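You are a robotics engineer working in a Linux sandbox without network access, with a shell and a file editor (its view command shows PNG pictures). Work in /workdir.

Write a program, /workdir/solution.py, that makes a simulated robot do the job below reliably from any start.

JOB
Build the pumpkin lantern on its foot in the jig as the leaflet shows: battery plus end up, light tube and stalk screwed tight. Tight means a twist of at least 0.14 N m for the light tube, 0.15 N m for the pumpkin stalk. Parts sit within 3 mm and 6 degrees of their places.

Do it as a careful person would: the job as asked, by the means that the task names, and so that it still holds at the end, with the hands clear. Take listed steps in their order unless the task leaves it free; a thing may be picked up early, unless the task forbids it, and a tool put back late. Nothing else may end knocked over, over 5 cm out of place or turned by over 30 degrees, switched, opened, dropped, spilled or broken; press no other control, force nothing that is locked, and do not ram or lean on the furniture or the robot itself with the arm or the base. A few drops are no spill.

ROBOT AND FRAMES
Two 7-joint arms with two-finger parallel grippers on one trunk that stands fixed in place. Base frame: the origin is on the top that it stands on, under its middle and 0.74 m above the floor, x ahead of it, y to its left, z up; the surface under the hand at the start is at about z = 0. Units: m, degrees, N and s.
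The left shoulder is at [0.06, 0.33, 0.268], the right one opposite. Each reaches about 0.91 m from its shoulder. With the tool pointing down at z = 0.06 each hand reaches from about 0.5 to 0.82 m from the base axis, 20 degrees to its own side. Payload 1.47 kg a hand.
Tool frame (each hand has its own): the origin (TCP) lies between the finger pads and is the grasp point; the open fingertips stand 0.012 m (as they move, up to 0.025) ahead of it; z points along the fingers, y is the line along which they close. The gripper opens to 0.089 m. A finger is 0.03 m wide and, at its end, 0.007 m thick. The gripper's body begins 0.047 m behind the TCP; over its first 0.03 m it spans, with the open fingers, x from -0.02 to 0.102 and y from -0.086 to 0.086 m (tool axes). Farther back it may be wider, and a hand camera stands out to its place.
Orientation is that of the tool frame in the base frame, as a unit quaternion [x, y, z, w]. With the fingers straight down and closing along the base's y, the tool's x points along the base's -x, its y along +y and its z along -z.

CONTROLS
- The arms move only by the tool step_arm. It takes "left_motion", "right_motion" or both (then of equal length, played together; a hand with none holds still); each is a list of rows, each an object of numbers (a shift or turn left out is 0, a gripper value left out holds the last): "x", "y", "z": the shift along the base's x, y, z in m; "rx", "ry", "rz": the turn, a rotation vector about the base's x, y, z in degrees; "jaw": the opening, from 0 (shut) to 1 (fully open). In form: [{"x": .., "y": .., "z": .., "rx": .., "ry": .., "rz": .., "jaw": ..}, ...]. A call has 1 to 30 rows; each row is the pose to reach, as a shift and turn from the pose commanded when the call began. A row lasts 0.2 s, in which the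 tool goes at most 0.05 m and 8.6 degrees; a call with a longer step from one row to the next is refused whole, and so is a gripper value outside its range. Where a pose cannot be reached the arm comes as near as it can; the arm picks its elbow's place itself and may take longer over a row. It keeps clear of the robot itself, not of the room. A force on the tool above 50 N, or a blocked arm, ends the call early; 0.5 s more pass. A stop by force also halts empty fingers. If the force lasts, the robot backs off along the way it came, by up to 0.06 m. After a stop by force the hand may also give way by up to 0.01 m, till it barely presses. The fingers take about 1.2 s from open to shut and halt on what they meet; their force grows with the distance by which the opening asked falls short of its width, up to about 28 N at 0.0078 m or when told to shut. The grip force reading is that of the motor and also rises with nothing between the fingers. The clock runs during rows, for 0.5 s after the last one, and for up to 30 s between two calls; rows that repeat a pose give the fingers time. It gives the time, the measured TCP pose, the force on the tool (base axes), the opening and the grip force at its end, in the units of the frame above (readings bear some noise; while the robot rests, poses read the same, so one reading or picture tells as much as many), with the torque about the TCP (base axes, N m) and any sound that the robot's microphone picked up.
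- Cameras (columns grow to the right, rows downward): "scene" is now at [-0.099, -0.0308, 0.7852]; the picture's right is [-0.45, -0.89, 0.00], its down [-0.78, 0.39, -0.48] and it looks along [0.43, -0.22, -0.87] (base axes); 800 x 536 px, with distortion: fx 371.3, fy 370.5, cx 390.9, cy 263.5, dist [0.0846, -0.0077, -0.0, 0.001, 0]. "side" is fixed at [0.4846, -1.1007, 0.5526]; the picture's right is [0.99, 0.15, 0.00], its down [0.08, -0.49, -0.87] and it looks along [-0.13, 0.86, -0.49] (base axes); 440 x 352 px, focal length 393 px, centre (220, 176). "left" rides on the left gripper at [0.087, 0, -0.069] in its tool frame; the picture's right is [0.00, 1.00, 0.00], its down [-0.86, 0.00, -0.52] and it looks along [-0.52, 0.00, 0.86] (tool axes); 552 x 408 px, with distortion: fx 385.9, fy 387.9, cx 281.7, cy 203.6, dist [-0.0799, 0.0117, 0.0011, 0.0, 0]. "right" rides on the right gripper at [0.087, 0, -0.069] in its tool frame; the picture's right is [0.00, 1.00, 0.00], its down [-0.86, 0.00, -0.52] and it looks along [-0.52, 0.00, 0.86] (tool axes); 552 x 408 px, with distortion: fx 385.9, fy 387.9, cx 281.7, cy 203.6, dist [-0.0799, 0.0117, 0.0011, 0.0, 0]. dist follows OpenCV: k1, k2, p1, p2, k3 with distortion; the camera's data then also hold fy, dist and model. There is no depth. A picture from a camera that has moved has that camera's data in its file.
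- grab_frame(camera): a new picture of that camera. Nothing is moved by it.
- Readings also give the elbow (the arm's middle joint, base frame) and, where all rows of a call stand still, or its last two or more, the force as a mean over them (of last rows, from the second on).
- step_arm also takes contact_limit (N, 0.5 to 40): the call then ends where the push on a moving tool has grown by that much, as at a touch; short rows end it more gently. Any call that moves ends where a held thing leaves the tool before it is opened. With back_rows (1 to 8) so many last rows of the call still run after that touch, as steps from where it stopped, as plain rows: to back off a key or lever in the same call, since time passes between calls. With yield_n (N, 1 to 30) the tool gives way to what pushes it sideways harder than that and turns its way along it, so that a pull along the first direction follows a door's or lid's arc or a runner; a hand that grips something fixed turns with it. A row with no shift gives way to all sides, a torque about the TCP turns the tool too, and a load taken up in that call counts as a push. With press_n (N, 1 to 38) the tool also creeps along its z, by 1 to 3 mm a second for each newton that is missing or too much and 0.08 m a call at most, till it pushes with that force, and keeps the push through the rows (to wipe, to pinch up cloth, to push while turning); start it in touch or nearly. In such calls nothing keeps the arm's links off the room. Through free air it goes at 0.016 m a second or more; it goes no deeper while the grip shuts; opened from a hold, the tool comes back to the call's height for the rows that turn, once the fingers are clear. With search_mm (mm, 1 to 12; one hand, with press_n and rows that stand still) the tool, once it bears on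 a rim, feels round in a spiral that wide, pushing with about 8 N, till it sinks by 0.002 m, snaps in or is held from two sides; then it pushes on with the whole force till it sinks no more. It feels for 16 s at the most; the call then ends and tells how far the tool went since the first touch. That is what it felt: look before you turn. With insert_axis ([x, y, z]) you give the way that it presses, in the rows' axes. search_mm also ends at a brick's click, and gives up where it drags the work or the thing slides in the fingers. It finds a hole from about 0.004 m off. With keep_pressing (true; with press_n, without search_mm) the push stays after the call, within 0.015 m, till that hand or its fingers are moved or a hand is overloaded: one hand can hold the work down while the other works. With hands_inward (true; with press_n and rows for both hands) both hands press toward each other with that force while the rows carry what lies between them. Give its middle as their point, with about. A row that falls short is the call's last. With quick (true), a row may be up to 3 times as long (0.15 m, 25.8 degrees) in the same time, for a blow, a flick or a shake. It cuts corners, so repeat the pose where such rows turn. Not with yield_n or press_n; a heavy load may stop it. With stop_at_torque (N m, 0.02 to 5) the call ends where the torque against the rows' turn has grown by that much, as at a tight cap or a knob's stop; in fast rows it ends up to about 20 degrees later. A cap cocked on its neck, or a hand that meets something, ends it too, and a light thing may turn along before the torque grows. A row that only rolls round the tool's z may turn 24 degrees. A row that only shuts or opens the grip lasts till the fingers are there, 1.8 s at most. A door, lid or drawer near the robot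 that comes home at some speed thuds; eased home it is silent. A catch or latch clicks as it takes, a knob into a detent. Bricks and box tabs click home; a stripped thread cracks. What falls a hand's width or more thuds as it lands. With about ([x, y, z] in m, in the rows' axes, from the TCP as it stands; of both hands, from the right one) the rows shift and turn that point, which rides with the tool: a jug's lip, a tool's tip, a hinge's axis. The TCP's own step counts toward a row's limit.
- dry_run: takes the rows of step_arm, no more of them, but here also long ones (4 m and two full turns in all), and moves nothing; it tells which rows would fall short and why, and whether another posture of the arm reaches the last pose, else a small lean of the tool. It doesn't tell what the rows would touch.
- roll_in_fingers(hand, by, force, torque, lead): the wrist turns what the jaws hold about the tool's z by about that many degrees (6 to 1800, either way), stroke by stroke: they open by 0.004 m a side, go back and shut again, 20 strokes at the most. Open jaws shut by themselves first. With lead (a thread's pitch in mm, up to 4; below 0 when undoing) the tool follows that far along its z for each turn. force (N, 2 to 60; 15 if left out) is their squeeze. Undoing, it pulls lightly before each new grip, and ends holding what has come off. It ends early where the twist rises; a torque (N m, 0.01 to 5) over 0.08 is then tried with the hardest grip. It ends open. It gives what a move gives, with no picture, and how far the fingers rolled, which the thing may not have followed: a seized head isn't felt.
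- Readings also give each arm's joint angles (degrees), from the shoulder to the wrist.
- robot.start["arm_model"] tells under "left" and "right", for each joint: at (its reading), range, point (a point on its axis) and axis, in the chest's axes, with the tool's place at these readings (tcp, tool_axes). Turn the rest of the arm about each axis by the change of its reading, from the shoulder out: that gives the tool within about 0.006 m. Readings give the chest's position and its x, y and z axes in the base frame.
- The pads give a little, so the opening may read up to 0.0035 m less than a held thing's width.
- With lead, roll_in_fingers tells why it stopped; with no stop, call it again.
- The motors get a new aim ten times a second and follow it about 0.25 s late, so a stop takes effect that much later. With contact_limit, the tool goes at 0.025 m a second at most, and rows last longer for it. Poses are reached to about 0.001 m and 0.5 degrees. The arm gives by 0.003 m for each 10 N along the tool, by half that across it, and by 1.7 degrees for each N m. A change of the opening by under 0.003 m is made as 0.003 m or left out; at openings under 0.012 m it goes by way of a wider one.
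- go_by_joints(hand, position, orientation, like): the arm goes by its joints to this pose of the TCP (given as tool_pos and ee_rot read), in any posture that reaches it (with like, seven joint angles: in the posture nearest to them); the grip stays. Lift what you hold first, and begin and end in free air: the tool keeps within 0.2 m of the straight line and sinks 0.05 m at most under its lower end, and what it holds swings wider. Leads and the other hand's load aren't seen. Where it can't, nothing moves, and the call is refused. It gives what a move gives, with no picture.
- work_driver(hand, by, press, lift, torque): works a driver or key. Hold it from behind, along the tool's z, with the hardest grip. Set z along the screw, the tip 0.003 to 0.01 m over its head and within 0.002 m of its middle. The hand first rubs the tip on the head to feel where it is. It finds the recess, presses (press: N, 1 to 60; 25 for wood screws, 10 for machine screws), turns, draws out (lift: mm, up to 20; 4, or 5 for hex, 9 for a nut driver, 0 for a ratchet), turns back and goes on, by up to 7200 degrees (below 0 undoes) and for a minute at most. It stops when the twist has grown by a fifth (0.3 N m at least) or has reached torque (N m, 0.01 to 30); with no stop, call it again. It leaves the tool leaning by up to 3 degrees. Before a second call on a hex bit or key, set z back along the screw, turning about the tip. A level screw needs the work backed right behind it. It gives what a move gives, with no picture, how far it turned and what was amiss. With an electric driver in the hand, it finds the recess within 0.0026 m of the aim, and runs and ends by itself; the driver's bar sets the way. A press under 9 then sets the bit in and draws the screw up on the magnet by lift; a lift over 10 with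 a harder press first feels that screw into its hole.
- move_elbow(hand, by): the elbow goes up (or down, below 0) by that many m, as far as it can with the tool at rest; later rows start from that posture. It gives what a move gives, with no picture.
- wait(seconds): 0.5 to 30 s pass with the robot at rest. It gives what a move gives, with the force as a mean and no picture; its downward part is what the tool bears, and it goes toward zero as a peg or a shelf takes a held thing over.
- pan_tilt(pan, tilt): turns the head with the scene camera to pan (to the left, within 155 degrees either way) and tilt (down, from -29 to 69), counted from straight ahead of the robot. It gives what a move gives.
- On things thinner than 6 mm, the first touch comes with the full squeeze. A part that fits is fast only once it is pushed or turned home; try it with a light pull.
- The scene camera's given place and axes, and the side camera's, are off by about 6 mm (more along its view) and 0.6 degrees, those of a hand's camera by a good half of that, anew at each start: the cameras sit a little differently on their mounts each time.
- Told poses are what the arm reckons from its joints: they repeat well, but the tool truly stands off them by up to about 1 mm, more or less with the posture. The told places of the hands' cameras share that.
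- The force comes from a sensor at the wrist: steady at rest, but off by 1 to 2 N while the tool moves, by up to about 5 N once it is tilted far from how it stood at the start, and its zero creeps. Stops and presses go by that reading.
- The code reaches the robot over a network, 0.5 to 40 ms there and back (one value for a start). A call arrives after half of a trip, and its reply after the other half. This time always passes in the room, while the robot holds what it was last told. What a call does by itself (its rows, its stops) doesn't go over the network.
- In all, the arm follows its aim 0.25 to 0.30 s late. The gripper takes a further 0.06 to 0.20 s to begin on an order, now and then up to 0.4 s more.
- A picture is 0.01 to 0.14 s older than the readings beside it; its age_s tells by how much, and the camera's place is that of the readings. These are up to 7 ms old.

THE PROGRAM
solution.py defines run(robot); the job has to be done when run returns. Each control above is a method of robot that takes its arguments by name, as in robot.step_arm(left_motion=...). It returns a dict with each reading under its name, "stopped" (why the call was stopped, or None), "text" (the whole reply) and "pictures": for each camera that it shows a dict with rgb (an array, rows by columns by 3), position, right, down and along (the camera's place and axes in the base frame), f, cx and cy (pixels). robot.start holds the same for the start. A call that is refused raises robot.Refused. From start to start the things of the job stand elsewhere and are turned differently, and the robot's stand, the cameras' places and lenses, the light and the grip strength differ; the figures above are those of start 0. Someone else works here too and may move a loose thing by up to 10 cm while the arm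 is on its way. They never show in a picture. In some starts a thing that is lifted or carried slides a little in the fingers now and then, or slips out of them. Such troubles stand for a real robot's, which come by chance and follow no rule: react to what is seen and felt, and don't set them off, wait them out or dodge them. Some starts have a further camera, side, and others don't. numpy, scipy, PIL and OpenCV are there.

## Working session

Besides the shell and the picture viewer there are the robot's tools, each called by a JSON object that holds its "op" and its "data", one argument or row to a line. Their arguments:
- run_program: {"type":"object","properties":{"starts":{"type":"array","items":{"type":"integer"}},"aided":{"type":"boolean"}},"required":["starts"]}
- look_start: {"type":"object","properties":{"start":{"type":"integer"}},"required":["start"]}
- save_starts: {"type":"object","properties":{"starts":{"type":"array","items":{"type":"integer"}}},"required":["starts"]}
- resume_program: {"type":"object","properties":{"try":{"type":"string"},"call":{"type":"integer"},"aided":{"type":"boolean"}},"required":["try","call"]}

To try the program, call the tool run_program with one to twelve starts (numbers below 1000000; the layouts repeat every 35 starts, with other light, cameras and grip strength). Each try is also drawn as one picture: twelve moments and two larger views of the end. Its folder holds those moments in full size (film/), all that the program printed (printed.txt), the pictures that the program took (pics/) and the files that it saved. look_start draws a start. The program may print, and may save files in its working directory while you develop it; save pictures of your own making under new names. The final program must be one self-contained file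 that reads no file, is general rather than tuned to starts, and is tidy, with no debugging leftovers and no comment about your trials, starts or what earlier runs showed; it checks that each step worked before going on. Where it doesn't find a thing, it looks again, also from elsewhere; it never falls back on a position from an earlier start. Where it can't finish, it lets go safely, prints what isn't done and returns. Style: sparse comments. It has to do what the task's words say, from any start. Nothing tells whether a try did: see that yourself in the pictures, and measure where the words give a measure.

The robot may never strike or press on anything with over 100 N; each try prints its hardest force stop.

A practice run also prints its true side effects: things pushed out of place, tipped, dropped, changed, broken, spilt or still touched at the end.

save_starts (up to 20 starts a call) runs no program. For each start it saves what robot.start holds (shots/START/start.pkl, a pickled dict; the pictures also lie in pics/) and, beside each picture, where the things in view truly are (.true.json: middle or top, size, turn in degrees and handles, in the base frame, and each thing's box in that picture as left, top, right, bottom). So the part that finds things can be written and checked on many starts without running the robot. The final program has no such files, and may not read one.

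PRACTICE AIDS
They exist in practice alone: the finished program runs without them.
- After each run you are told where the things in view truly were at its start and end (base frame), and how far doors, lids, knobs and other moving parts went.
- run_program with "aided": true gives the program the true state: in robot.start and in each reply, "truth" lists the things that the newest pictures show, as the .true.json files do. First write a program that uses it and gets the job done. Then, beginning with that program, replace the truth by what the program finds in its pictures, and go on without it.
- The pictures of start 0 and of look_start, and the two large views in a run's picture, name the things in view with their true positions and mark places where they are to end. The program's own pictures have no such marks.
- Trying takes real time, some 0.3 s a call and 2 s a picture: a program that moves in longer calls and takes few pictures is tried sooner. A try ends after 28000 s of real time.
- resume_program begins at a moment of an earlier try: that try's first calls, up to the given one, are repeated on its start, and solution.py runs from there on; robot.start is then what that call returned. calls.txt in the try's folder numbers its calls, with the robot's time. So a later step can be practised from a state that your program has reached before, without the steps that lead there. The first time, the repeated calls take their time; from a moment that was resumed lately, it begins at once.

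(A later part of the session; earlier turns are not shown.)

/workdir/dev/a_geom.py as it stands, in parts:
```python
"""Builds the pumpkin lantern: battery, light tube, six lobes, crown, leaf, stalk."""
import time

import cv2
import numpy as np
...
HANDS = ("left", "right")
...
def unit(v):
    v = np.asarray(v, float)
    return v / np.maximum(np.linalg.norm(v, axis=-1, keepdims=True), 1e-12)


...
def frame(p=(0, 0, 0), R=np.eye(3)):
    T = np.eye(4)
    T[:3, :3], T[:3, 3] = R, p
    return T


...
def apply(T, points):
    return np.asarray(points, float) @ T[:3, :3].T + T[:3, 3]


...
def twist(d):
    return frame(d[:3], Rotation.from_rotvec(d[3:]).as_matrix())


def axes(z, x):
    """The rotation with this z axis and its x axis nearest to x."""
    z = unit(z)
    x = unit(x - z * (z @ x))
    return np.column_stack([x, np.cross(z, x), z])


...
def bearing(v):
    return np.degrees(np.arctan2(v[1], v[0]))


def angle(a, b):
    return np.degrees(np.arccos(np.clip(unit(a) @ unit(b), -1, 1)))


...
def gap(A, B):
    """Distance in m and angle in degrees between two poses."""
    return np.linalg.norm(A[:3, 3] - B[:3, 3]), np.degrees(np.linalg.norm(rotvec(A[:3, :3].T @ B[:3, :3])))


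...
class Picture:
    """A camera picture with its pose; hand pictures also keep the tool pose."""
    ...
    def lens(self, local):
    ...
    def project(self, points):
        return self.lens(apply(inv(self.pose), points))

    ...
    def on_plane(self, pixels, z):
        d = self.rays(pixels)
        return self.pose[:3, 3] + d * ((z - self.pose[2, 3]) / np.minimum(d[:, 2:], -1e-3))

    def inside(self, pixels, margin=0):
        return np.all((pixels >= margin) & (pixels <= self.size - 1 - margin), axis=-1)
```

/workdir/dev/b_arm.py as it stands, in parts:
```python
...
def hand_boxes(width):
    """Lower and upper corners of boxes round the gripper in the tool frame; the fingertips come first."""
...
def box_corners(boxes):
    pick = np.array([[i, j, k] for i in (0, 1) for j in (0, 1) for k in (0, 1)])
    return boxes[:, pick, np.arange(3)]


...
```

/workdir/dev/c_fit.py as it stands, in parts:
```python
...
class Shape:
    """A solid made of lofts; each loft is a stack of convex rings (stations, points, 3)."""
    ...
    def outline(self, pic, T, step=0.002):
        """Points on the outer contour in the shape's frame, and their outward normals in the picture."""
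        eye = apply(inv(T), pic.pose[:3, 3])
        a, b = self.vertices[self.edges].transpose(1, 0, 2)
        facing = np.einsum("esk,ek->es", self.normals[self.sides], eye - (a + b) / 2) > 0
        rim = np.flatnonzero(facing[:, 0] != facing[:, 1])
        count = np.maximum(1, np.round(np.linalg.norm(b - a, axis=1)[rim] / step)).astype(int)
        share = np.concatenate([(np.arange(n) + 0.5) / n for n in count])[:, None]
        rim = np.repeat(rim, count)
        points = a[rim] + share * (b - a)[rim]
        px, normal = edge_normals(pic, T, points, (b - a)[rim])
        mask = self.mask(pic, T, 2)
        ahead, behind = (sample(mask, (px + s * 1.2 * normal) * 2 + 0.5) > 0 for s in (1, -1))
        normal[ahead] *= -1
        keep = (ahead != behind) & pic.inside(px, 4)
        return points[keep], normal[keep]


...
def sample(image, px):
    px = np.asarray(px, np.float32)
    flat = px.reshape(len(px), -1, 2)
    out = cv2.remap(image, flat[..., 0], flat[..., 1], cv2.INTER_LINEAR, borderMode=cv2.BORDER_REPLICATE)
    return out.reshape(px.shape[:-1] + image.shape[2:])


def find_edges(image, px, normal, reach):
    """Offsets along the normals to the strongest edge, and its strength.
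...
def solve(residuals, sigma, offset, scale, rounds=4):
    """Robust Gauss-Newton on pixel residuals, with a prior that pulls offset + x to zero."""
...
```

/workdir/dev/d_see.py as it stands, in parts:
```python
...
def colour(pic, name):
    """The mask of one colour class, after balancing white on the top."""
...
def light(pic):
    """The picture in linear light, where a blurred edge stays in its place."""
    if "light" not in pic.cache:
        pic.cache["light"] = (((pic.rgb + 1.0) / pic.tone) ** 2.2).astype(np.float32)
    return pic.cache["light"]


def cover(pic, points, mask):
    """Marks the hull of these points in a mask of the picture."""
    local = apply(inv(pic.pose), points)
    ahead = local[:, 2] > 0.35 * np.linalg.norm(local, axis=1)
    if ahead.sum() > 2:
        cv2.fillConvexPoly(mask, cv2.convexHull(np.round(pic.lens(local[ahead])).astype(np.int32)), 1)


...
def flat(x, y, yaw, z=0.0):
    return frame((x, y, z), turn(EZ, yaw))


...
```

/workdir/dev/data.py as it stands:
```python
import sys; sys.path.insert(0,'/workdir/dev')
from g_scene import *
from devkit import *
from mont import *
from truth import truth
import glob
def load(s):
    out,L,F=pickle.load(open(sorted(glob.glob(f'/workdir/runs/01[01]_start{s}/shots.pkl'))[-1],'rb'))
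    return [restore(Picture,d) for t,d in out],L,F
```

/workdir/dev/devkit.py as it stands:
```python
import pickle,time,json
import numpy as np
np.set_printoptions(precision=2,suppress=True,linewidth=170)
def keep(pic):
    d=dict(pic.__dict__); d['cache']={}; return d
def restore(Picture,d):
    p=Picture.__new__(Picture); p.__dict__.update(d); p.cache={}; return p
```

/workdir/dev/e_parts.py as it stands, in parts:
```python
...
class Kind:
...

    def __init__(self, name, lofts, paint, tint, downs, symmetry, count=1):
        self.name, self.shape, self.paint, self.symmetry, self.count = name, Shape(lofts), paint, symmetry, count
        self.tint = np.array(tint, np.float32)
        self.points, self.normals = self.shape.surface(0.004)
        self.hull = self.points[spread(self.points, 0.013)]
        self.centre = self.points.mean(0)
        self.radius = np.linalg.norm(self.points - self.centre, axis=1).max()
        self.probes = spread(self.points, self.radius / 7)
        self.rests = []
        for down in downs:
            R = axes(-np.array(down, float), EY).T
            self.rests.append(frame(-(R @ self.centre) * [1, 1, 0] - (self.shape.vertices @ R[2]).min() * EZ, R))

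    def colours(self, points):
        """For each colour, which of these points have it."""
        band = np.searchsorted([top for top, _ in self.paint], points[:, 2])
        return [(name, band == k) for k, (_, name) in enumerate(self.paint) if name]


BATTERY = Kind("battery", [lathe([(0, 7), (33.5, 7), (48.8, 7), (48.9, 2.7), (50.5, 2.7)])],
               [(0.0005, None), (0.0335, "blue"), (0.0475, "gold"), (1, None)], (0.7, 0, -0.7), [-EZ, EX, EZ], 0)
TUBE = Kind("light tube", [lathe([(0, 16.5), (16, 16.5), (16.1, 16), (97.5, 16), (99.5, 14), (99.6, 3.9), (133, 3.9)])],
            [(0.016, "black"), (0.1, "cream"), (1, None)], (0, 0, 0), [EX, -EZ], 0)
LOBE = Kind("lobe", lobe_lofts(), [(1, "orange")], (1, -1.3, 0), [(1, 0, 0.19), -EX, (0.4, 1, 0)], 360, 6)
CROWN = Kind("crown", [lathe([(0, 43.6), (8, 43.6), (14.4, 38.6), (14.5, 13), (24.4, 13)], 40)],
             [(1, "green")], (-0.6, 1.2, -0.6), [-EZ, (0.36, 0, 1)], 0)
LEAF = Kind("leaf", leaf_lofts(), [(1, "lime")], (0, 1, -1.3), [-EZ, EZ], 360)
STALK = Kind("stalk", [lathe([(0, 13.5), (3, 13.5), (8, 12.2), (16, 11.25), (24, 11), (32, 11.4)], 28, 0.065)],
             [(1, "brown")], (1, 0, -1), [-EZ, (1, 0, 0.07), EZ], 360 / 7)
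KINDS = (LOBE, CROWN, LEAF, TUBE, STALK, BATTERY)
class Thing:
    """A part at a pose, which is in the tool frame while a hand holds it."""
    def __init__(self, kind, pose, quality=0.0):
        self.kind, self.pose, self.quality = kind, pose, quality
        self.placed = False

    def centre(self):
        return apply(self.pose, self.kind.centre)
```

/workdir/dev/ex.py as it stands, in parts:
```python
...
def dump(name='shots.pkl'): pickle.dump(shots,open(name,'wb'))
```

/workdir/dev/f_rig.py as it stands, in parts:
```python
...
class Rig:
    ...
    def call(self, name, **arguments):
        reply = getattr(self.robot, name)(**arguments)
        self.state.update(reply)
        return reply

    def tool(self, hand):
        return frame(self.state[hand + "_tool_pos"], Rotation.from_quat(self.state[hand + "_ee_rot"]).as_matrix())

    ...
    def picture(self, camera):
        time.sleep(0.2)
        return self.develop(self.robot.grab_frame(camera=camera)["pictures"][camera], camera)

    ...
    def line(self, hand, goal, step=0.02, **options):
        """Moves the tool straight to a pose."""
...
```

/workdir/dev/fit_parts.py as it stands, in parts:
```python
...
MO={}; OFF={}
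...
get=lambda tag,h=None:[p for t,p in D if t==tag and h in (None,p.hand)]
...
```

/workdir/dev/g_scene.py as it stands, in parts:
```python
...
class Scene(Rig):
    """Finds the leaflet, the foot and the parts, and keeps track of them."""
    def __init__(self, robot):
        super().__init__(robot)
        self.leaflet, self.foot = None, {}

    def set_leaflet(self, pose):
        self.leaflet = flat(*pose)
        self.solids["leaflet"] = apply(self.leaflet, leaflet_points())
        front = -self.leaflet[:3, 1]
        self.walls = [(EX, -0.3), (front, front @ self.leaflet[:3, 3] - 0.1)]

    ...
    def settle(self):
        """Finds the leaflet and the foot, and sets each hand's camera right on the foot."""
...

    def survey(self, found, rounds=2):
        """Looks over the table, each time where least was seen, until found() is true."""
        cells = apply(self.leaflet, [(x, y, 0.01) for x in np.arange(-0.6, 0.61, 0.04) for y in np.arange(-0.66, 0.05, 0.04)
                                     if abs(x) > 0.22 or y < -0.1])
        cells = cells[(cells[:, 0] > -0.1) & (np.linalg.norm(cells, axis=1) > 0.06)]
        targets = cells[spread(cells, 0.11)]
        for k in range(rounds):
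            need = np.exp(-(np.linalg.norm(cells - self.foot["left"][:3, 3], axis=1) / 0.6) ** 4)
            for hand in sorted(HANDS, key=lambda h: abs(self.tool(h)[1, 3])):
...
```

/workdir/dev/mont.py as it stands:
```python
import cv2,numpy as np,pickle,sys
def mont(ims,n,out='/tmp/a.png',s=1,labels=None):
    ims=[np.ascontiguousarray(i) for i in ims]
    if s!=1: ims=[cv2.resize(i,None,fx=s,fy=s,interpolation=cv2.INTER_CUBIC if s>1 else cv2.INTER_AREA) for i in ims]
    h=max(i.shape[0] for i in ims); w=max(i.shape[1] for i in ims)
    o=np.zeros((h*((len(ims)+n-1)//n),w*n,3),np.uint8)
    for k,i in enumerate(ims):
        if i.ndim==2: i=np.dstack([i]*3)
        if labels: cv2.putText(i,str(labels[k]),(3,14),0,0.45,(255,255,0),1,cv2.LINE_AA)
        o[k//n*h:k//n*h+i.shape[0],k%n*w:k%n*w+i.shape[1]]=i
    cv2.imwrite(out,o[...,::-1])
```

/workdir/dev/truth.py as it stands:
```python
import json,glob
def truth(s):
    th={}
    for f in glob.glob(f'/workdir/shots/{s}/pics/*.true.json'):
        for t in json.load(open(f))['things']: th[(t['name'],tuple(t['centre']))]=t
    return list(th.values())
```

View /tmp/a.png

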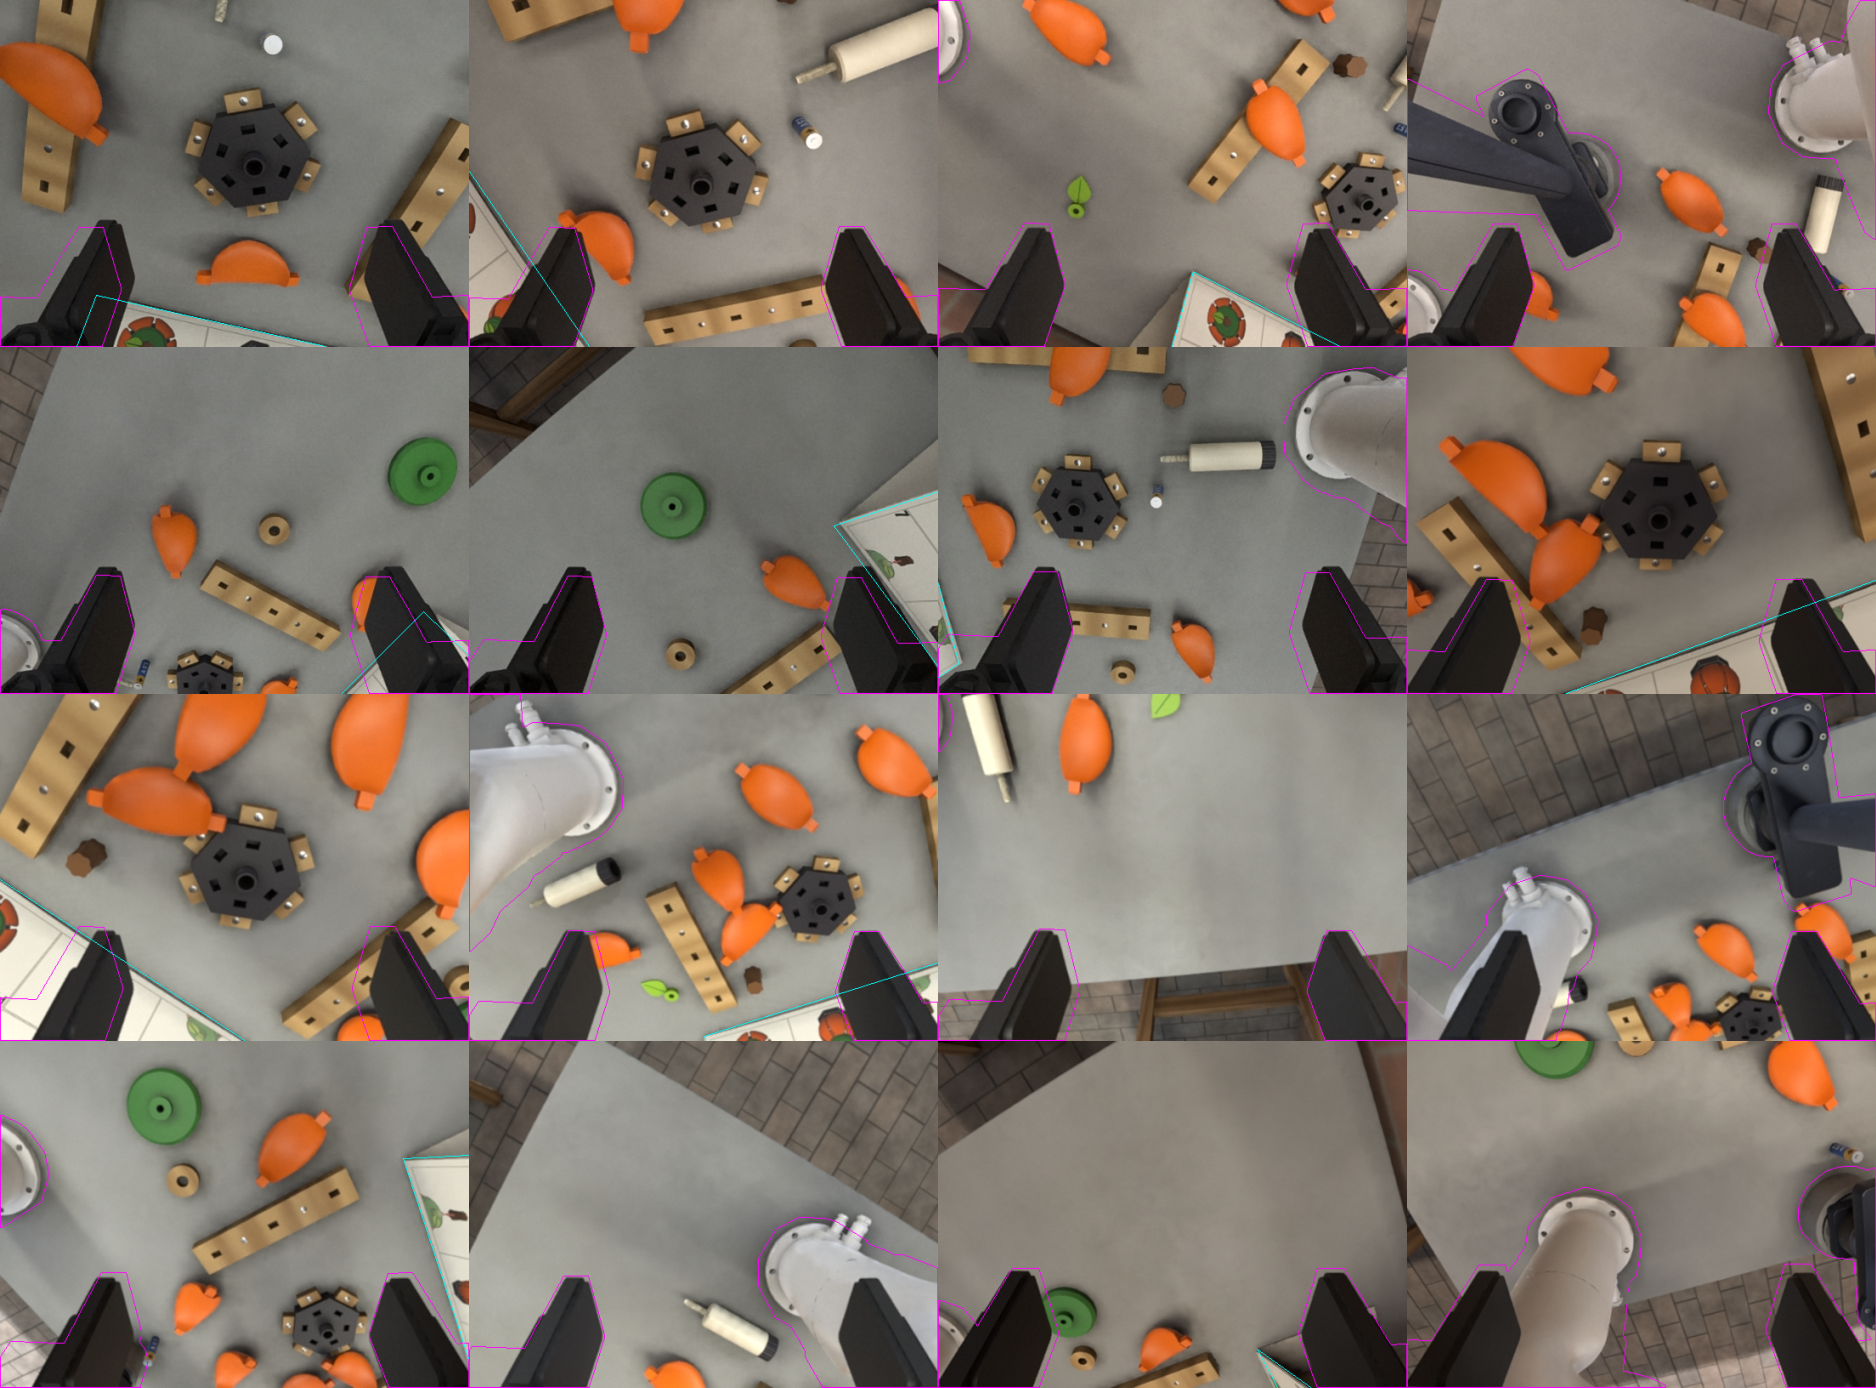

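```bash
cd /workdir; cat > solution.py <<'E'
import sys; sys.path.insert(0,'/workdir/dev')
from g_scene import *
from devkit import *
def run(robot):
    out=[]
    class S(Scene):
        def observe(self,pics,*a,**k): pass
        def picture(self,c):
            p=super().picture(c); d=self.robot.grab_frame(camera=c)['pictures'][c]; print(d['age_s'],gap(Picture(d).told,p.told),gap(p.tool,self.tool(c))); out.append(('cal',keep(p))); return p
    rig=S(robot); rig.settle()
    pickle.dump((out,rig.leaflet,rig.foot),open('shots.pkl','wb'))
E
```

```text
(no output)
```

{"op": "run_program", "data": {
  "starts": [8]
}}

```text
start 8: the program ran to its end; ended at 33 s after 30 calls; force stops 0; side effects: none; picture: runs/012_start8/film.png
truly, at the start (base frame, m): battery middle [0.286, 0.245, 0.025], turned -129.0 degrees; pumpkin lobe middle [0.487, 0.132, 0.019], turned -127.0 degrees; pumpkin lobe middle [0.661, 0.306, 0.019], turned 63.0 degrees; pumpkin lobe middle [0.407, 0.461, 0.019], turned 78.0 degrees; pumpkin lobe middle [0.094, 0.118, 0.019], turned 20.0 degrees; pumpkin lobe middle [0.242, 0.074, 0.037], turned 23.0 degrees; pumpkin lobe middle [0.109, -0.136, 0.019], turned 45.0 degrees; pumpkin crown middle [0.737, 0.472, 0.012], turned 80.0 degrees; pumpkin leaf middle [0.31, -0.19, 0.004], turned 157.0 degrees; light tube middle [0.202, 0.256, 0.016], turned 52.0 degrees; pumpkin stalk middle [0.196, 0.171, 0.016], turned -69.0 degrees; lantern foot middle [0.375, 0.191, 0.016], turned -135.0 degrees; lantern leaflet middle [0.672, 0.033, 0.133], turned -133.0 degrees
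truly, at the end (base frame, m): battery middle [0.286, 0.245, 0.025], turned -129.0 degrees; pumpkin lobe middle [0.487, 0.132, 0.019], turned -127.0 degrees; pumpkin lobe middle [0.661, 0.306, 0.019], turned 63.0 degrees; pumpkin lobe middle [0.407, 0.461, 0.019], turned 78.0 degrees; pumpkin lobe middle [0.094, 0.118, 0.019], turned 20.0 degrees; pumpkin lobe middle [0.242, 0.074, 0.037], turned 23.0 degrees; pumpkin lobe middle [0.109, -0.136, 0.019], turned 45.0 degrees; pumpkin crown middle [0.737, 0.472, 0.012], turned 80.0 degrees; pumpkin leaf middle [0.31, -0.19, 0.004], turned 157.0 degrees; light tube middle [0.202, 0.256, 0.016], turned 52.0 degrees; pumpkin stalk middle [0.196, 0.171, 0.016], turned -69.0 degrees; lantern leaflet middle [0.672, 0.033, 0.133], turned -133.0 degrees; lantern foot middle [0.375, 0.191, 0.016], turned -135.0 degrees
0.112 (np.float64(0.0), np.float64(0.02663592236930108)) (np.float64(0.0005787029974586468), np.float64(0.10591785697448176))
0.097 (np.float64(0.00014142135623735282), np.float64(0.007860465844297553)) (np.float64(0.0005220193604061456), np.float64(0.1377975255378096))
0.092 (np.float64(0.0), np.float64(0.009027061110608012)) (np.float64(0.000517041515038374), np.float64(0.13710313712202515))
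0.103 (np.float64(0.00010000000000001674), np.float64(0.012372226379085893)) (np.float64(0.0013605189056376656), np.float64(0.13906029843474557))
DBG cal left 4 0.9787685774946921 [-2.59  3.84 -4.87] [-0.15 -0.47  0.04]
0.116 (np.float64(0.0004123105625617745), np.float64(0.08638890040270167)) (np.float64(0.0015280969643158635), np.float64(0.3782824692448922))
0.098 (np.float64(0.0), np.float64(0.00811290983228565)) (np.float64(0.0007909601799389318), np.float64(0.12693464545335176))
0.12 (np.float64(0.0), np.float64(0.0032577318003138363)) (np.float64(0.0018663959683576112), np.float64(0.064844166897753))
0.094 (np.float64(0.0), np.float64(0.006857276857253861)) (np.float64(0.0007321027367166923), np.float64(0.15179498612526382))
DBG cal right 4 0.8578088578088578 [-1.43  0.77 -4.64] [-0.13  0.23 -0.09]
0.119 (np.float64(0.0), np.float64(0.004383857661160611)) (np.float64(0.0009587563110272585), np.float64(0.10860863463153074))
```

```bash
cd /workdir/dev; python - <<'E'
s=open('f_rig.py').read()
s=s.replace("""        time.sleep(0.2)
""","""        for _ in range(3 * (camera in HANDS)):
            before = self.tool(camera)
            self.call("wait", seconds=0.5)
            if gap(before, self.tool(camera))[0] < 0.0025:
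                break
""")
open('f_rig.py','w').write(s)
s=open('a_geom.py').read().replace("import time\n\n","");open('a_geom.py','w').write(s)
E
python - <<'E'
from fit_parts import *
ims=[]
for h in HANDS:
    p=get('crown' if h=='left' else 'leaf',h)[0]
    im=(255*(p.rgb/255.)**0.45).astype(np.uint8)
    for x0 in (30,370):
        o=cv2.resize(im[240:408,x0:x0+160],None,fx=4.5,fy=4.5,interpolation=cv2.INTER_CUBIC)
        for lo,hi in hand_boxes(0.089)[[0,1]]:
            c=box_corners(np.array([[lo,hi]]))[0]; px=(p.project(apply(p.tool,c))-[x0,240]+.5)*4.5-.5
            for i in range(8):
                for j in range(i):
                    if bin(i^j).count('1')==1: cv2.line(o,tuple(px[i].astype(int)),tuple(px[j].astype(int)),(0,255,255))
        ims.append(o)
    print(MO[h][:3,3]*1000)
mont(ims,2)
E
```

```text
[-4.11 -2.99 -5.55]
[-0.57  2.47 -6.64]
```

View /tmp/a.png

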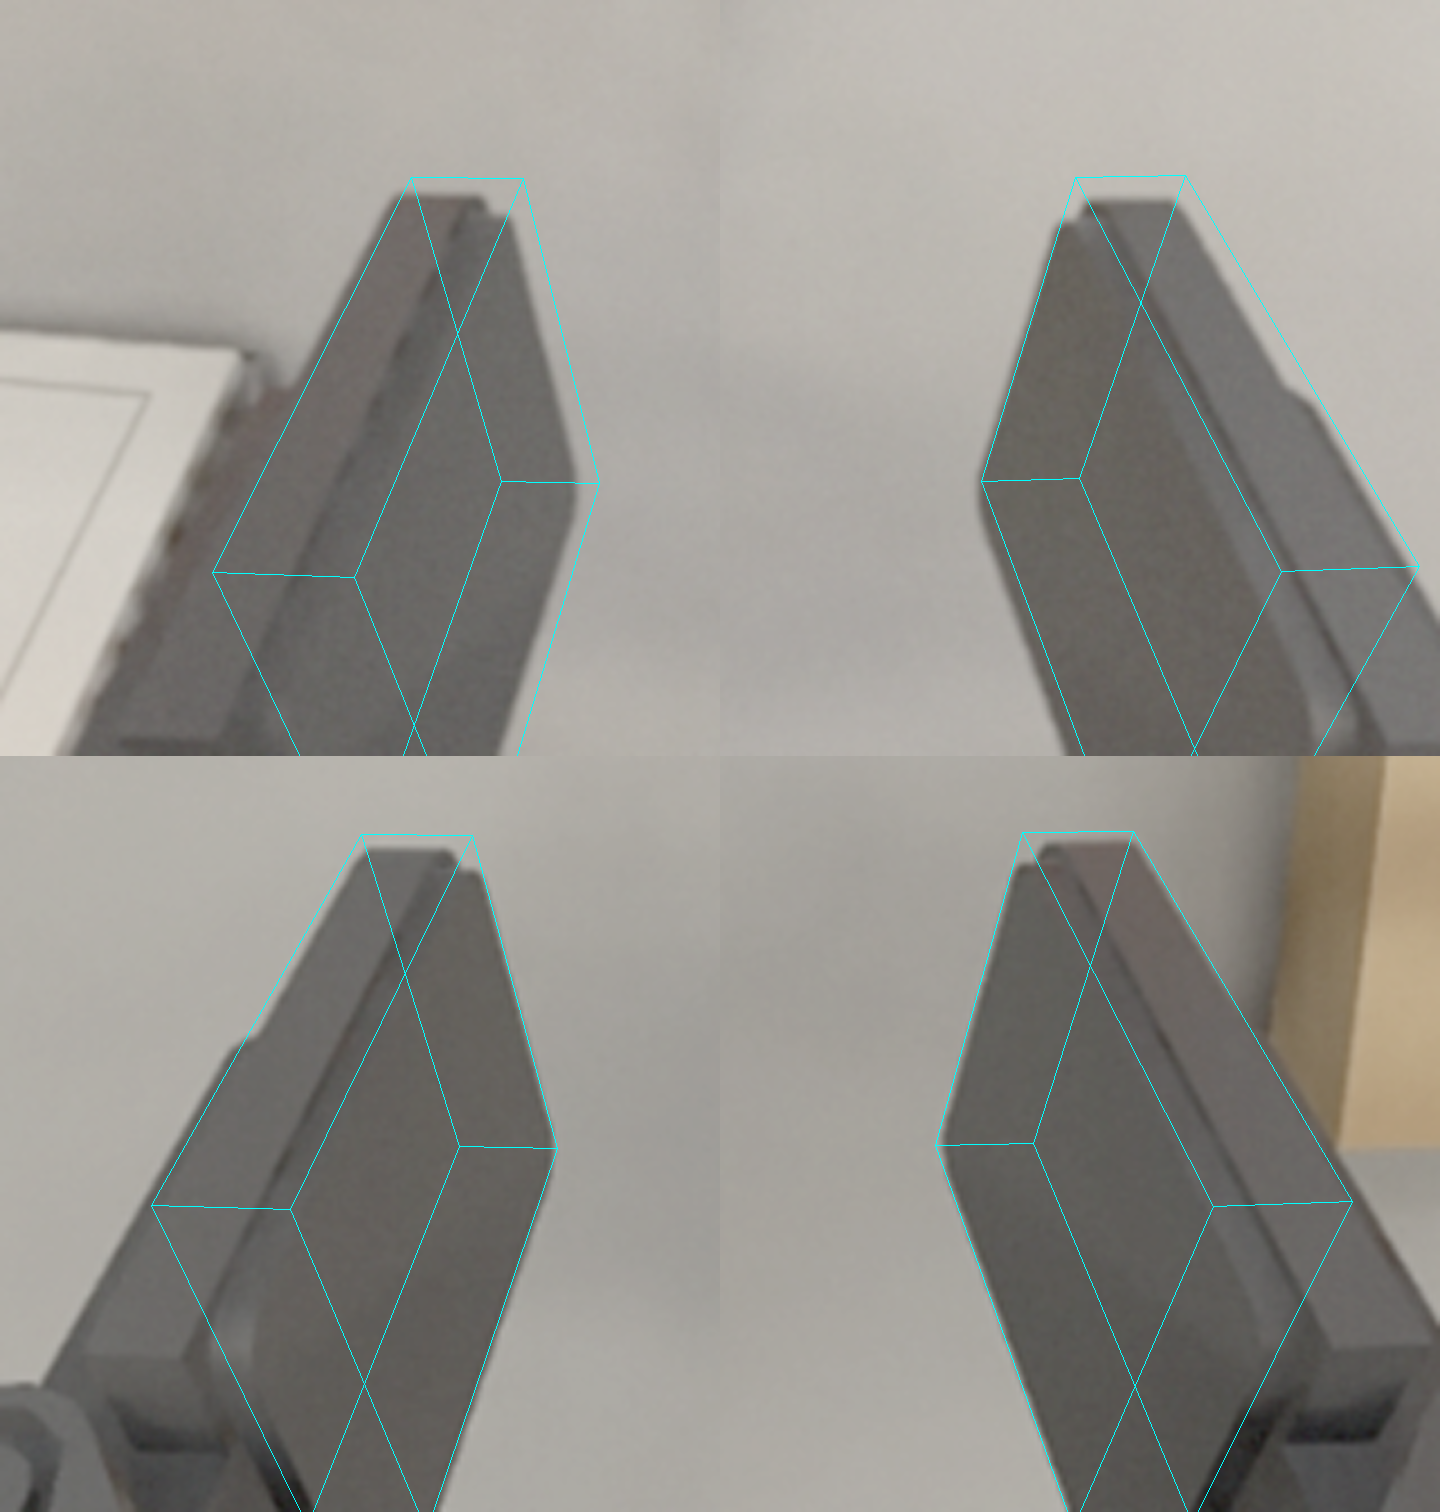

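```bash
cd /workdir/dev; cat >> e_parts.py <<'E'


def soft(pic, name):
    if ("soft", name) not in pic.cache:
        pic.cache["soft", name] = cv2.GaussianBlur(colour(pic, name), (0, 0), 1.0)
    return pic.cache["soft", name]


def contrast(pic, kind):
    """The picture with one more channel in which this kind stands out."""
    if kind not in pic.cache:
        f = light(pic)
        pic.cache[kind] = np.dstack([f ** 0.6, 3 * (f @ kind.tint) / (f.sum(2) + 0.25)])
    return pic.cache[kind]


def agreement(kind, pics, poses):
    """For many poses: the share of the near side that is in view, and the share of that in the right colour."""
    poses = np.asarray(poses)
    points, normals = kind.points[kind.probes], kind.normals[kind.probes]
    right, seen, near = np.zeros((3, len(poses)))
    for pic in pics:
        T = (inv(pic.pose) @ poses).transpose(0, 2, 1)
        local = points @ T[:, :3, :3] + T[:, 3:, :3]
        px = pic.lens(local)
        facing = np.clip(-3 * ((normals @ T[:, :3, :3]) * unit(local)).sum(2), 0, 1)
        clear = pic.inside(px) & (sample(pic.hidden, px) == 0) & (local[..., 2] > 0.02)
        for name, which in kind.colours(points):
            weight = facing[:, which] * clear[:, which]
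            right += (weight * sample(soft(pic, name), px[:, which])).sum(1)
            seen += weight.sum(1)
            near += facing[:, which].sum(1)
    return seen / (near + 1e-6), right / (seen + 1e-6)


def likeness(kind, pics, poses):
    seen, right = agreement(kind, pics, poses)
    return seen * right + 0.6 * (1 - seen)


def moved(T, about, d):
    """The pose after a small motion d that is given in the frame about."""
    return about @ twist(d) @ inv(about) @ T


def shaken(kind, pics, T, about, sigma, rng, rounds=4):
    """The pose near T whose colours agree best, by a narrowing random search."""
    mean, sigma = np.zeros(6), np.asarray(sigma, float)
    width = sigma
    for _ in range(rounds):
        d = mean + rng.normal(size=(250, 6)) * width
        steps = np.tile(np.eye(4), (len(d), 1, 1))
        steps[:, :3, :3], steps[:, :3, 3] = Rotation.from_rotvec(d[:, 3:]).as_matrix(), d[:, :3]
        score = likeness(kind, pics, about @ steps @ inv(about) @ T) - 0.003 * ((d / sigma) ** 2).sum(1)
        best = d[np.argsort(-score)[:20]]
        mean, width = best.mean(0), best.std(0) + 0.05 * sigma
    return moved(T, about, mean)


def fit(kind, pics, T, about, sigma, reaches=(8, 5, 3, 2, 1.5)):
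    """Lays the outline on the pictures' edges; sigma is the freedom in the frame about. Gives a Thing."""
    total, start = np.zeros(6), T
    for reach in reaches:
        seen, count = [], 0
        for pic in pics:
            points, normal = kind.shape.outline(pic, T)
            if not len(points):
                continue
            px = pic.project(apply(T, points))
            clear = sample(pic.hidden, px + normal) == 0
            offset, strength = find_edges(contrast(pic, kind), px, normal, reach)
            good = strength > 0.04
            for name, which in kind.colours(points):
                if name != "black" and which.any():
                    rough, fall = find_edges(soft(pic, name), px[which], normal[which], reach + 1.5)
                    good[which] &= fall > 0.1
                    offset[which] = rough if reach > 3 else offset[which]
            count += clear.sum()
            seen.append((pic, *[v[good & clear] for v in (points, normal, px + offset[:, None] * normal)]))
        if sum(len(s[1]) for s in seen) < 8:
            return Thing(kind, T)

        def residuals(x):
            pose = moved(start, about, total + x)
            return np.concatenate([((pic.project(apply(pose, points)) - at) * normal).sum(1) for pic, points, normal, at in seen])

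        x, left, _ = solve(residuals, sigma, total, max(0.4, reach / 3))
        total = total + x
        T = moved(start, about, total)
    shown, right = agreement(kind, pics, [T])
    thing = Thing(kind, T, np.exp(-(left / 1.2) ** 2).sum() / count * min(1, right[0] / 0.8))
    thing.shown = shown[0]
    return thing


def freedom(kind, T, views):
    """How far a resting part may differ from the pose T, in the base's axes."""
    spin = 0.3 if kind.symmetry or abs(T[2, 2]) < 0.9 else 1e-4
    lean = (0.12 if views > 1 else 0.03) if kind is LOBE else 0.01 if abs(T[2, 2]) < 0.9 else 0.002
    return np.array([0.01, 0.01, 0.008 if views > 1 else 0.002, lean, lean, spin])


def refit(kind, pics, T, **options):
    return fit(kind, pics, T, frame(apply(T, kind.centre)), freedom(kind, T, len(pics)), **options)


def locate(kind, pics, pixel, rng):
    """The resting pose that best explains the patch at this pixel of the first picture."""
    ticks = np.linspace(-0.45, 0.45, 5) * kind.radius
    shifts = np.stack(np.meshgrid(ticks, ticks, [0]), -1).reshape(-1, 3)
    guesses = []
    for order, rest in enumerate(kind.rests):
        period = kind.symmetry if abs(rest[2, 2]) > 0.99 else 360
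        for lift in (0, 0.018) if len(pics) > 1 or kind is LOBE else (0,):
            spot = pics[0].on_plane([pixel], apply(rest, kind.centre)[2] + lift)[0]
            poses = np.array([[flat(*spot[:2], yaw, lift) @ rest] * len(shifts) for yaw in np.arange(0, period + 0.1, 15)])
            poses[..., :3, 3] += shifts
            poses = poses.reshape(-1, 4, 4)
            score = likeness(kind, pics, poses) - 0.02 * order - 2 * lift
            best = poses[score.argmax()]
            guesses.append((score.max(), order, best))
            opposed = poses[:, :3, 2] @ best[:3, 2] < -0.7
            if kind is LOBE and order != 1:
                guesses.append((score[opposed].max(), order, poses[opposed][score[opposed].argmax()]))
    guesses.sort(key=lambda g: -g[0])
    found = [(0, Thing(kind, guesses[0][2]))]
    for score, order, T in guesses[:6]:
        if score > max(0.5, guesses[0][0] - 0.15) and found[-1][0] < 0.88:
            about, sigma = frame(apply(T, kind.centre)), freedom(kind, T, len(pics))
            T = shaken(kind, pics, T, about, np.minimum(sigma, [kind.radius / 8] * 3 + [0.12] * 3), rng, 3)
            thing = refit(kind, pics, T)
            found.append((thing.quality - 0.06 * order, thing))
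    return max(found, key=lambda f: f[0])[1]
E
sed -i 's/        self.placed = False/        self.shown, self.placed = 0.0, False/' e_parts.py
python - <<'E'
s=open('c_fit.py').read()
s=s.replace("""        count = np.maximum(1, np.round(np.linalg.norm(b - a, axis=1)[rim] / step)).astype(int)
        share = np.concatenate([(np.arange(n) + 0.5) / n for n in count])[:, None]
        rim = np.repeat(rim, count)
""","""        count = np.maximum(1, np.round(np.linalg.norm(b - a, axis=1)[rim] / step)).astype(int)
        share = ((np.arange(count.sum()) - np.repeat(count.cumsum() - count, count) + 0.5) / np.repeat(count, count))[:, None]
        rim = np.repeat(rim, count)
""")
open('c_fit.py','w').write(s)
s=open('g_scene.py').read()
s=s.replace("""    def survey(self,""","""    def screen(self, pic, but=None):
        \"\"\"Hides the leaflet, the assembled parts and those in the hands.\"\"\"
        hidden = np.zeros_like(pic.hidden)
        cover(pic, self.solids["leaflet"][:768], hidden)
        poses = [(t, t.pose) for t in self.things if t.placed] + [(t, self.tool(h) @ t.pose) for h, t in self.held.items() if t]
        for thing, T in poses:
            if thing is not but:
                hidden |= thing.kind.shape.mask(pic, T)
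        pic.hidden = pic.hidden | cv2.dilate(hidden, np.ones((9, 9), np.uint8))

    def on_table(self, points):
        x, y, _ = apply(inv(self.leaflet), points).T
        return (abs(x) < 0.72) & (y > -0.76) & (y < 0.16)

    def observe(self, pics):
        \"\"\"Brings the list of loose parts up to date with these pictures.\"\"\"
        for pic in pics:
            if "screened" not in pic.cache:
                pic.cache["screened"] = self.screen(pic)
        taken = [np.zeros_like(pic.hidden) for pic in pics]

        def claim(thing):
            for pic, mask in zip(pics, taken):
                mask |= cv2.dilate(thing.kind.shape.mask(pic, thing.pose), np.ones((7, 7), np.uint8))

        for thing in [t for t in self.things if not t.placed]:
            if agreement(thing.kind, pics, [thing.pose])[0][0] > 0.45:
                better = refit(thing.kind, pics, thing.pose)
                if better.quality < 0.7:
                    other = locate(thing.kind, pics, pics[0].project(thing.centre()), self.rng)
                    better = max(better, other, key=lambda t: t.quality)
                if better.quality > 0.4 and np.linalg.norm(better.centre() - thing.centre()) < 0.025:
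                    if len(pics) > 1 or better.quality * better.shown > 0.9 * thing.quality * thing.shown:
                        thing.pose, thing.quality, thing.shown = better.pose, better.quality, better.shown
                elif agreement(thing.kind, pics, [thing.pose])[1][0] < 0.5 or len(pics) > 1 and thing.quality < 0.6:
                    self.things.remove(thing)
                    continue
            claim(thing)
        for kind in KINDS:
            if sum(t.kind is kind and t.placed for t in self.things) < kind.count:
                for k, pic in enumerate(pics):
                    self.discover(kind, pics[k:] + pics[:k], taken[k], claim)
        for pic, mask in zip(pics, taken):
            self.map_wood(pic, mask)

    def discover(self, kind, pics, taken, claim):
        pic = pics[0]
        name, depth = kind.mark
        patches = (colour(pic, name) > 0) & (pic.hidden == 0)
        for _ in range(10):
            free = cv2.morphologyEx((patches & (taken == 0)).astype(np.uint8), cv2.MORPH_CLOSE, np.ones((3, 3), np.uint8))
            _, labels, stats, _ = cv2.connectedComponentsWithStats(free)
            inner = cv2.distanceTransform(free, cv2.DIST_L2, 3)
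            pixel = np.array(cv2.minMaxLoc(cv2.GaussianBlur(inner, (0, 0), 2))[3])
            spot = pic.on_plane([pixel], 0.015)
            scale = pic.focal[0] / np.linalg.norm(spot - pic.pose[:3, 3])
            if inner.max() < 2:
                return
            patch = labels == labels[pixel[1], pixel[0]]
            area = stats[labels[pixel[1], pixel[0]], cv2.CC_STAT_AREA] / (kind.radius * scale) ** 2
            if self.on_table(spot)[0] and inner.max() > depth * scale and 0.08 < area < 7 * kind.count:
                thing = locate(kind, pics, pixel, self.rng)
                clash = any(t.kind is kind and np.linalg.norm(t.centre() - thing.centre()) < 0.015 for t in self.things)
                if thing.quality > 0.45 and thing.shown > 0.4 and not clash:
                    self.things.append(thing)
                    claim(thing)
                    if taken[pixel[1], pixel[0]]:
                        continue
            y, x = np.ogrid[:pic.size[1], :pic.size[0]]
            patches &= ~(patch & ((np.hypot(x - pixel[0], y - pixel[1]) < 0.7 * kind.radius * scale) | (area > 7 * kind.count)))

    def map_wood(self, pic, taken):
        \"\"\"Racks and holders: the places that look wooden from all sides.\"\"\"
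        px = pic.project(self.cells)
        clear = pic.inside(px, 2) & (sample(pic.hidden | taken, px) == 0)
        wood = cv2.morphologyEx(colour(pic, "wood"), cv2.MORPH_OPEN, np.ones((3, 3), np.uint8))
        wood = sample(cv2.morphologyEx(wood, cv2.MORPH_CLOSE, np.ones((9, 9), np.uint8)), px) > 0.5
        self.votes += clear * np.where(wood, 1, -2)
        tops = self.cells[self.votes > 0]
        self.solids["wood"] = np.vstack([tops, tops * [1, 1, 0.5]])

    def survey(self,""")
s=s.replace("""        self.leaflet, self.foot = None, {}
""","""        self.leaflet, self.foot = None, {}
        self.cells = np.stack(np.meshgrid(np.arange(-0.1, 0.85, 0.004), np.arange(-0.7, 0.7, 0.004), [0.018]), -1)[:, :, 0]
        self.votes = np.zeros(self.cells.shape[:2])
""")
open('g_scene.py','w').write(s)
s=open('e_parts.py').read()
s=s.replace("""    def __init__(self, name, lofts, paint, tint, downs, symmetry, count=1):
        self.name, self.shape, self.paint, self.symmetry, self.count = name, Shape(lofts), paint, symmetry, count
        self.tint = np.array(tint, np.float32)""","""    def __init__(self, name, lofts, paint, mark, tint, downs, symmetry, count=1):
        self.name, self.shape, self.paint, self.symmetry, self.count = name, Shape(lofts), paint, symmetry, count
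        self.mark, self.tint = mark, np.array(tint, np.float32)""")
s=s.replace('(1, None)], (0.7, 0, -0.7)','(1, None)], ("blue", 0.002), (0.7, 0, -0.7)').replace('(1, None)], (0, 0, 0)','(1, None)], ("cream", 0.008), (0, 0, 0)')
s=s.replace('"orange")], (','"orange")], ("orange", 0.008), (').replace('"green")], (','"green")], ("green", 0.012), (').replace('"lime")], (','"lime")], ("lime", 0.005), (').replace('"brown")], (','"brown")], ("brown", 0.006), (')
open('e_parts.py','w').write(s)
E
cat > t_det.py <<'E'
from data import *
NAME={'battery':BATTERY,'pumpkin lobe':LOBE,'light tube':TUBE,'pumpkin crown':CROWN,'pumpkin leaf':LEAF,'pumpkin stalk':STALK}
def mid(t):
    V=t.kind.shape.vertices; return apply(t.pose,(V.min(0)+V.max(0))/2)
class R: pass
for s in map(int,sys.argv[1:]):
    P,L,F=load(s); r=R(); r.start=pickle.load(open(f'/workdir/shots/{s}/start.pkl','rb'))
    sc=Scene(r); sc.set_leaflet((L[0,3],L[1,3],bearing(L[:3,0]))); sc.foot=F
    t0=time.time()
    for p in P: sc.observe([p])
    print(s,'time',round(time.time()-t0,1),len(P),'wood',len(sc.solids['wood']))
    rest=list(sc.things); o=''
    for t in truth(s):
        if t['name'] not in NAME: continue
        c=[u for u in rest if u.kind is NAME[t['name']] and np.linalg.norm(mid(u)-t['centre'])<0.03]
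        if not c: o+=f" MISS {t['name']}{t['centre']};"; continue
        u=min(c,key=lambda u:np.linalg.norm(mid(u)-t['centre'])); rest.remove(u)
        o+=f" {u.kind.name[:4]} {np.linalg.norm(mid(u)-t['centre'])*1000:.0f}mm q{u.quality:.2f} t{angle(u.pose[:3,2],EZ):.0f}/{t['tilt']}"+(f" x{angle(u.pose[:3,0],-EZ):.0f}" if u.kind is LOBE else '')+';'
    print(o); print('  extra',[(u.kind.name,mid(u),round(u.quality,2)) for u in rest])
E
python t_det.py 1 10 2 12 14 20 25
```

```text
1 time 6.5 8 wood 2368
 batt 1mm q0.98 t0/0; lobe 1mm q0.95 t101/79 x11; lobe 3mm q0.93 t96/86 x6; lobe 1mm q0.97 t101/79 x11; lobe 1mm q0.97 t101/79 x11; lobe 1mm q0.96 t102/79 x12; lobe 2mm q0.95 t100/79 x10; crow 2mm q0.97 t0/0; leaf 2mm q0.95 t0/0; ligh 1mm q0.89 t90/90; stal 1mm q0.89 t0/0;
  extra [('stalk', array([ 0.16, -0.57,  0.01]), np.float64(0.61))]
10 time 7.1 8 wood 2726
 batt 1mm q0.74 t0/0; lobe 2mm q0.94 t101/79 x11; lobe 2mm q0.98 t101/79 x11; lobe 3mm q0.76 t101/79 x11; lobe 1mm q0.93 t101/101 x11; lobe 1mm q0.97 t101/79 x11; lobe 7mm q0.53 t100/101 x10; crow 2mm q0.97 t0/0; leaf 3mm q0.83 t180/0; ligh 2mm q0.87 t90/90; stal 2mm q0.83 t0/0;
  extra []
2 time 5.6 9 wood 2662
 MISS battery[0.083, -0.005, 0.025]; lobe 2mm q0.96 t101/79 x11; lobe 6mm q0.93 t101/101 x11; lobe 2mm q0.95 t100/79 x10; lobe 2mm q0.96 t100/79 x10; lobe 2mm q0.88 t94/86 x4; lobe 5mm q0.80 t100/79 x10; crow 4mm q0.98 t0/0; leaf 0mm q0.97 t0/0; ligh 3mm q0.69 t90/90; stal 3mm q0.89 t0/0;
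  extra [('stalk', array([ 0.66, -0.77,  0.01]), np.float64(0.62)), ('stalk', array([ 0.08, -0.83,  0.02]), np.float64(0.76)), ('stalk', array([ 0.08, -0.81,  0.02]), np.float64(0.53)), ('stalk', array([0.13, 0.56, 0.02]), np.float64(0.58))]
12 time 4.4 7 wood 2658
 batt 4mm q0.78 t0/0; lobe 3mm q0.93 t101/79 x11; lobe 2mm q0.97 t101/79 x11; lobe 2mm q0.96 t103/79 x13; lobe 2mm q0.88 t102/79 x12; lobe 1mm q0.93 t101/79 x11; lobe 22mm q0.74 t102/101 x12; crow 2mm q0.98 t0/0; leaf 2mm q0.70 t180/0; ligh 1mm q0.91 t0/0; stal 3mm q0.85 t0/0;
  extra [('lobe', array([0.6 , 0.23, 0.04]), np.float64(0.79))]
14 time 5.6 9 wood 2662
 MISS battery[0.038, -0.162, 0.025]; lobe 3mm q0.97 t102/79 x12; lobe 4mm q0.92 t101/79 x11; lobe 3mm q0.93 t100/79 x10; lobe 3mm q0.97 t101/79 x11; lobe 3mm q0.97 t101/79 x11; lobe 1mm q0.98 t101/79 x11; crow 3mm q0.97 t0/0; leaf 3mm q0.97 t0/0; ligh 1mm q0.94 t90/90; stal 3mm q0.90 t0/0;
  extra [('stalk', array([-0.18,  0.18,  0.01]), np.float64(0.57)), ('stalk', array([ 0.34, -0.8 ,  0.02]), np.float64(0.51)), ('stalk', array([0.62, 0.16, 0.01]), np.float64(0.59)), ('stalk', array([0.49, 0.1 , 0.02]), np.float64(0.5))]
20 time 5.6 8 wood 2626
 MISS battery[0.422, 0.487, 0.025]; lobe 2mm q0.96 t100/79 x10; lobe 4mm q0.46 t101/90 x11; lobe 1mm q0.95 t101/79 x11; lobe 2mm q0.98 t101/79 x11; lobe 2mm q0.96 t101/79 x11; lobe 2mm q0.97 t101/79 x11; crow 1mm q0.99 t0/0; leaf 2mm q0.98 t0/0; ligh 2mm q0.91 t90/90; stal 2mm q0.75 t0/0;
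  extra []
25 time 6.0 8 wood 2650
 batt 4mm q0.68 t0/0; lobe 3mm q0.93 t100/79 x10; lobe 2mm q0.93 t101/79 x11; lobe 1mm q0.95 t101/79 x11; lobe 2mm q0.94 t102/79 x12; MISS pumpkin lobe[0.179, -0.149, 0.018]; lobe 3mm q0.97 t100/101 x10; crow 4mm q0.98 t0/0; leaf 2mm q0.95 t0/0; ligh 0mm q0.87 t90/90; stal 3mm q0.95 t0/0;
  extra [('stalk', array([ 0.05, -0.45,  0.01]), np.float64(0.52)), ('stalk', array([ 0.01, -0.5 ,  0.02]), np.float64(0.58)), ('stalk', array([ 0.06, -0.49,  0.01]), np.float64(0.46)), ('stalk', array([ 0.04, -0.46,  0.01]), np.float64(0.5)), ('lobe', array([0.67, 0.24, 0.02]), np.float64(0.96))]
```

```bash
cd /workdir/dev; cat > v_miss.py <<'E'
from data import *
ims=[];lab=[]
for s,c,cl in ((2,(0.083,-0.005,0.02),'blue'),(14,(0.038,-0.162,0.02),'blue'),(20,(0.422,0.487,0.02),'blue'),(20,(0.41,0.332,0.018),'orange'),(25,(0.179,-0.149,0.018),'orange'),(12,(0.625,0.223,0.019),'orange'),(25,(0.67,0.237,0.019),'orange')):
    P,L,F=load(s)
    for i,p in enumerate(P):
        px=p.project(np.array(c))
        if p.inside(px,3):
            w=40 if cl=='blue' else 80
            im=p.rgb.copy(); m=(colour(p,cl)>0).astype(np.uint8); im[p.hidden>0]//=2
            im=cv2.getRectSubPix(im,(2*w,2*w),tuple(px.round())); m=cv2.getRectSubPix(m,(2*w,2*w),tuple(px.round()))
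            im=cv2.resize(im,(240,240),interpolation=cv2.INTER_CUBIC); m=cv2.resize(m,(240,240),interpolation=cv2.INTER_NEAREST)
            cv2.drawContours(im,cv2.findContours(m,cv2.RETR_LIST,cv2.CHAIN_APPROX_NONE)[0],-1,(0,255,255))
            ims.append(im); lab.append(f'{s}/{i}')
mont(ims,6,labels=lab)
E
python v_miss.py
```

```text
(no output)
```

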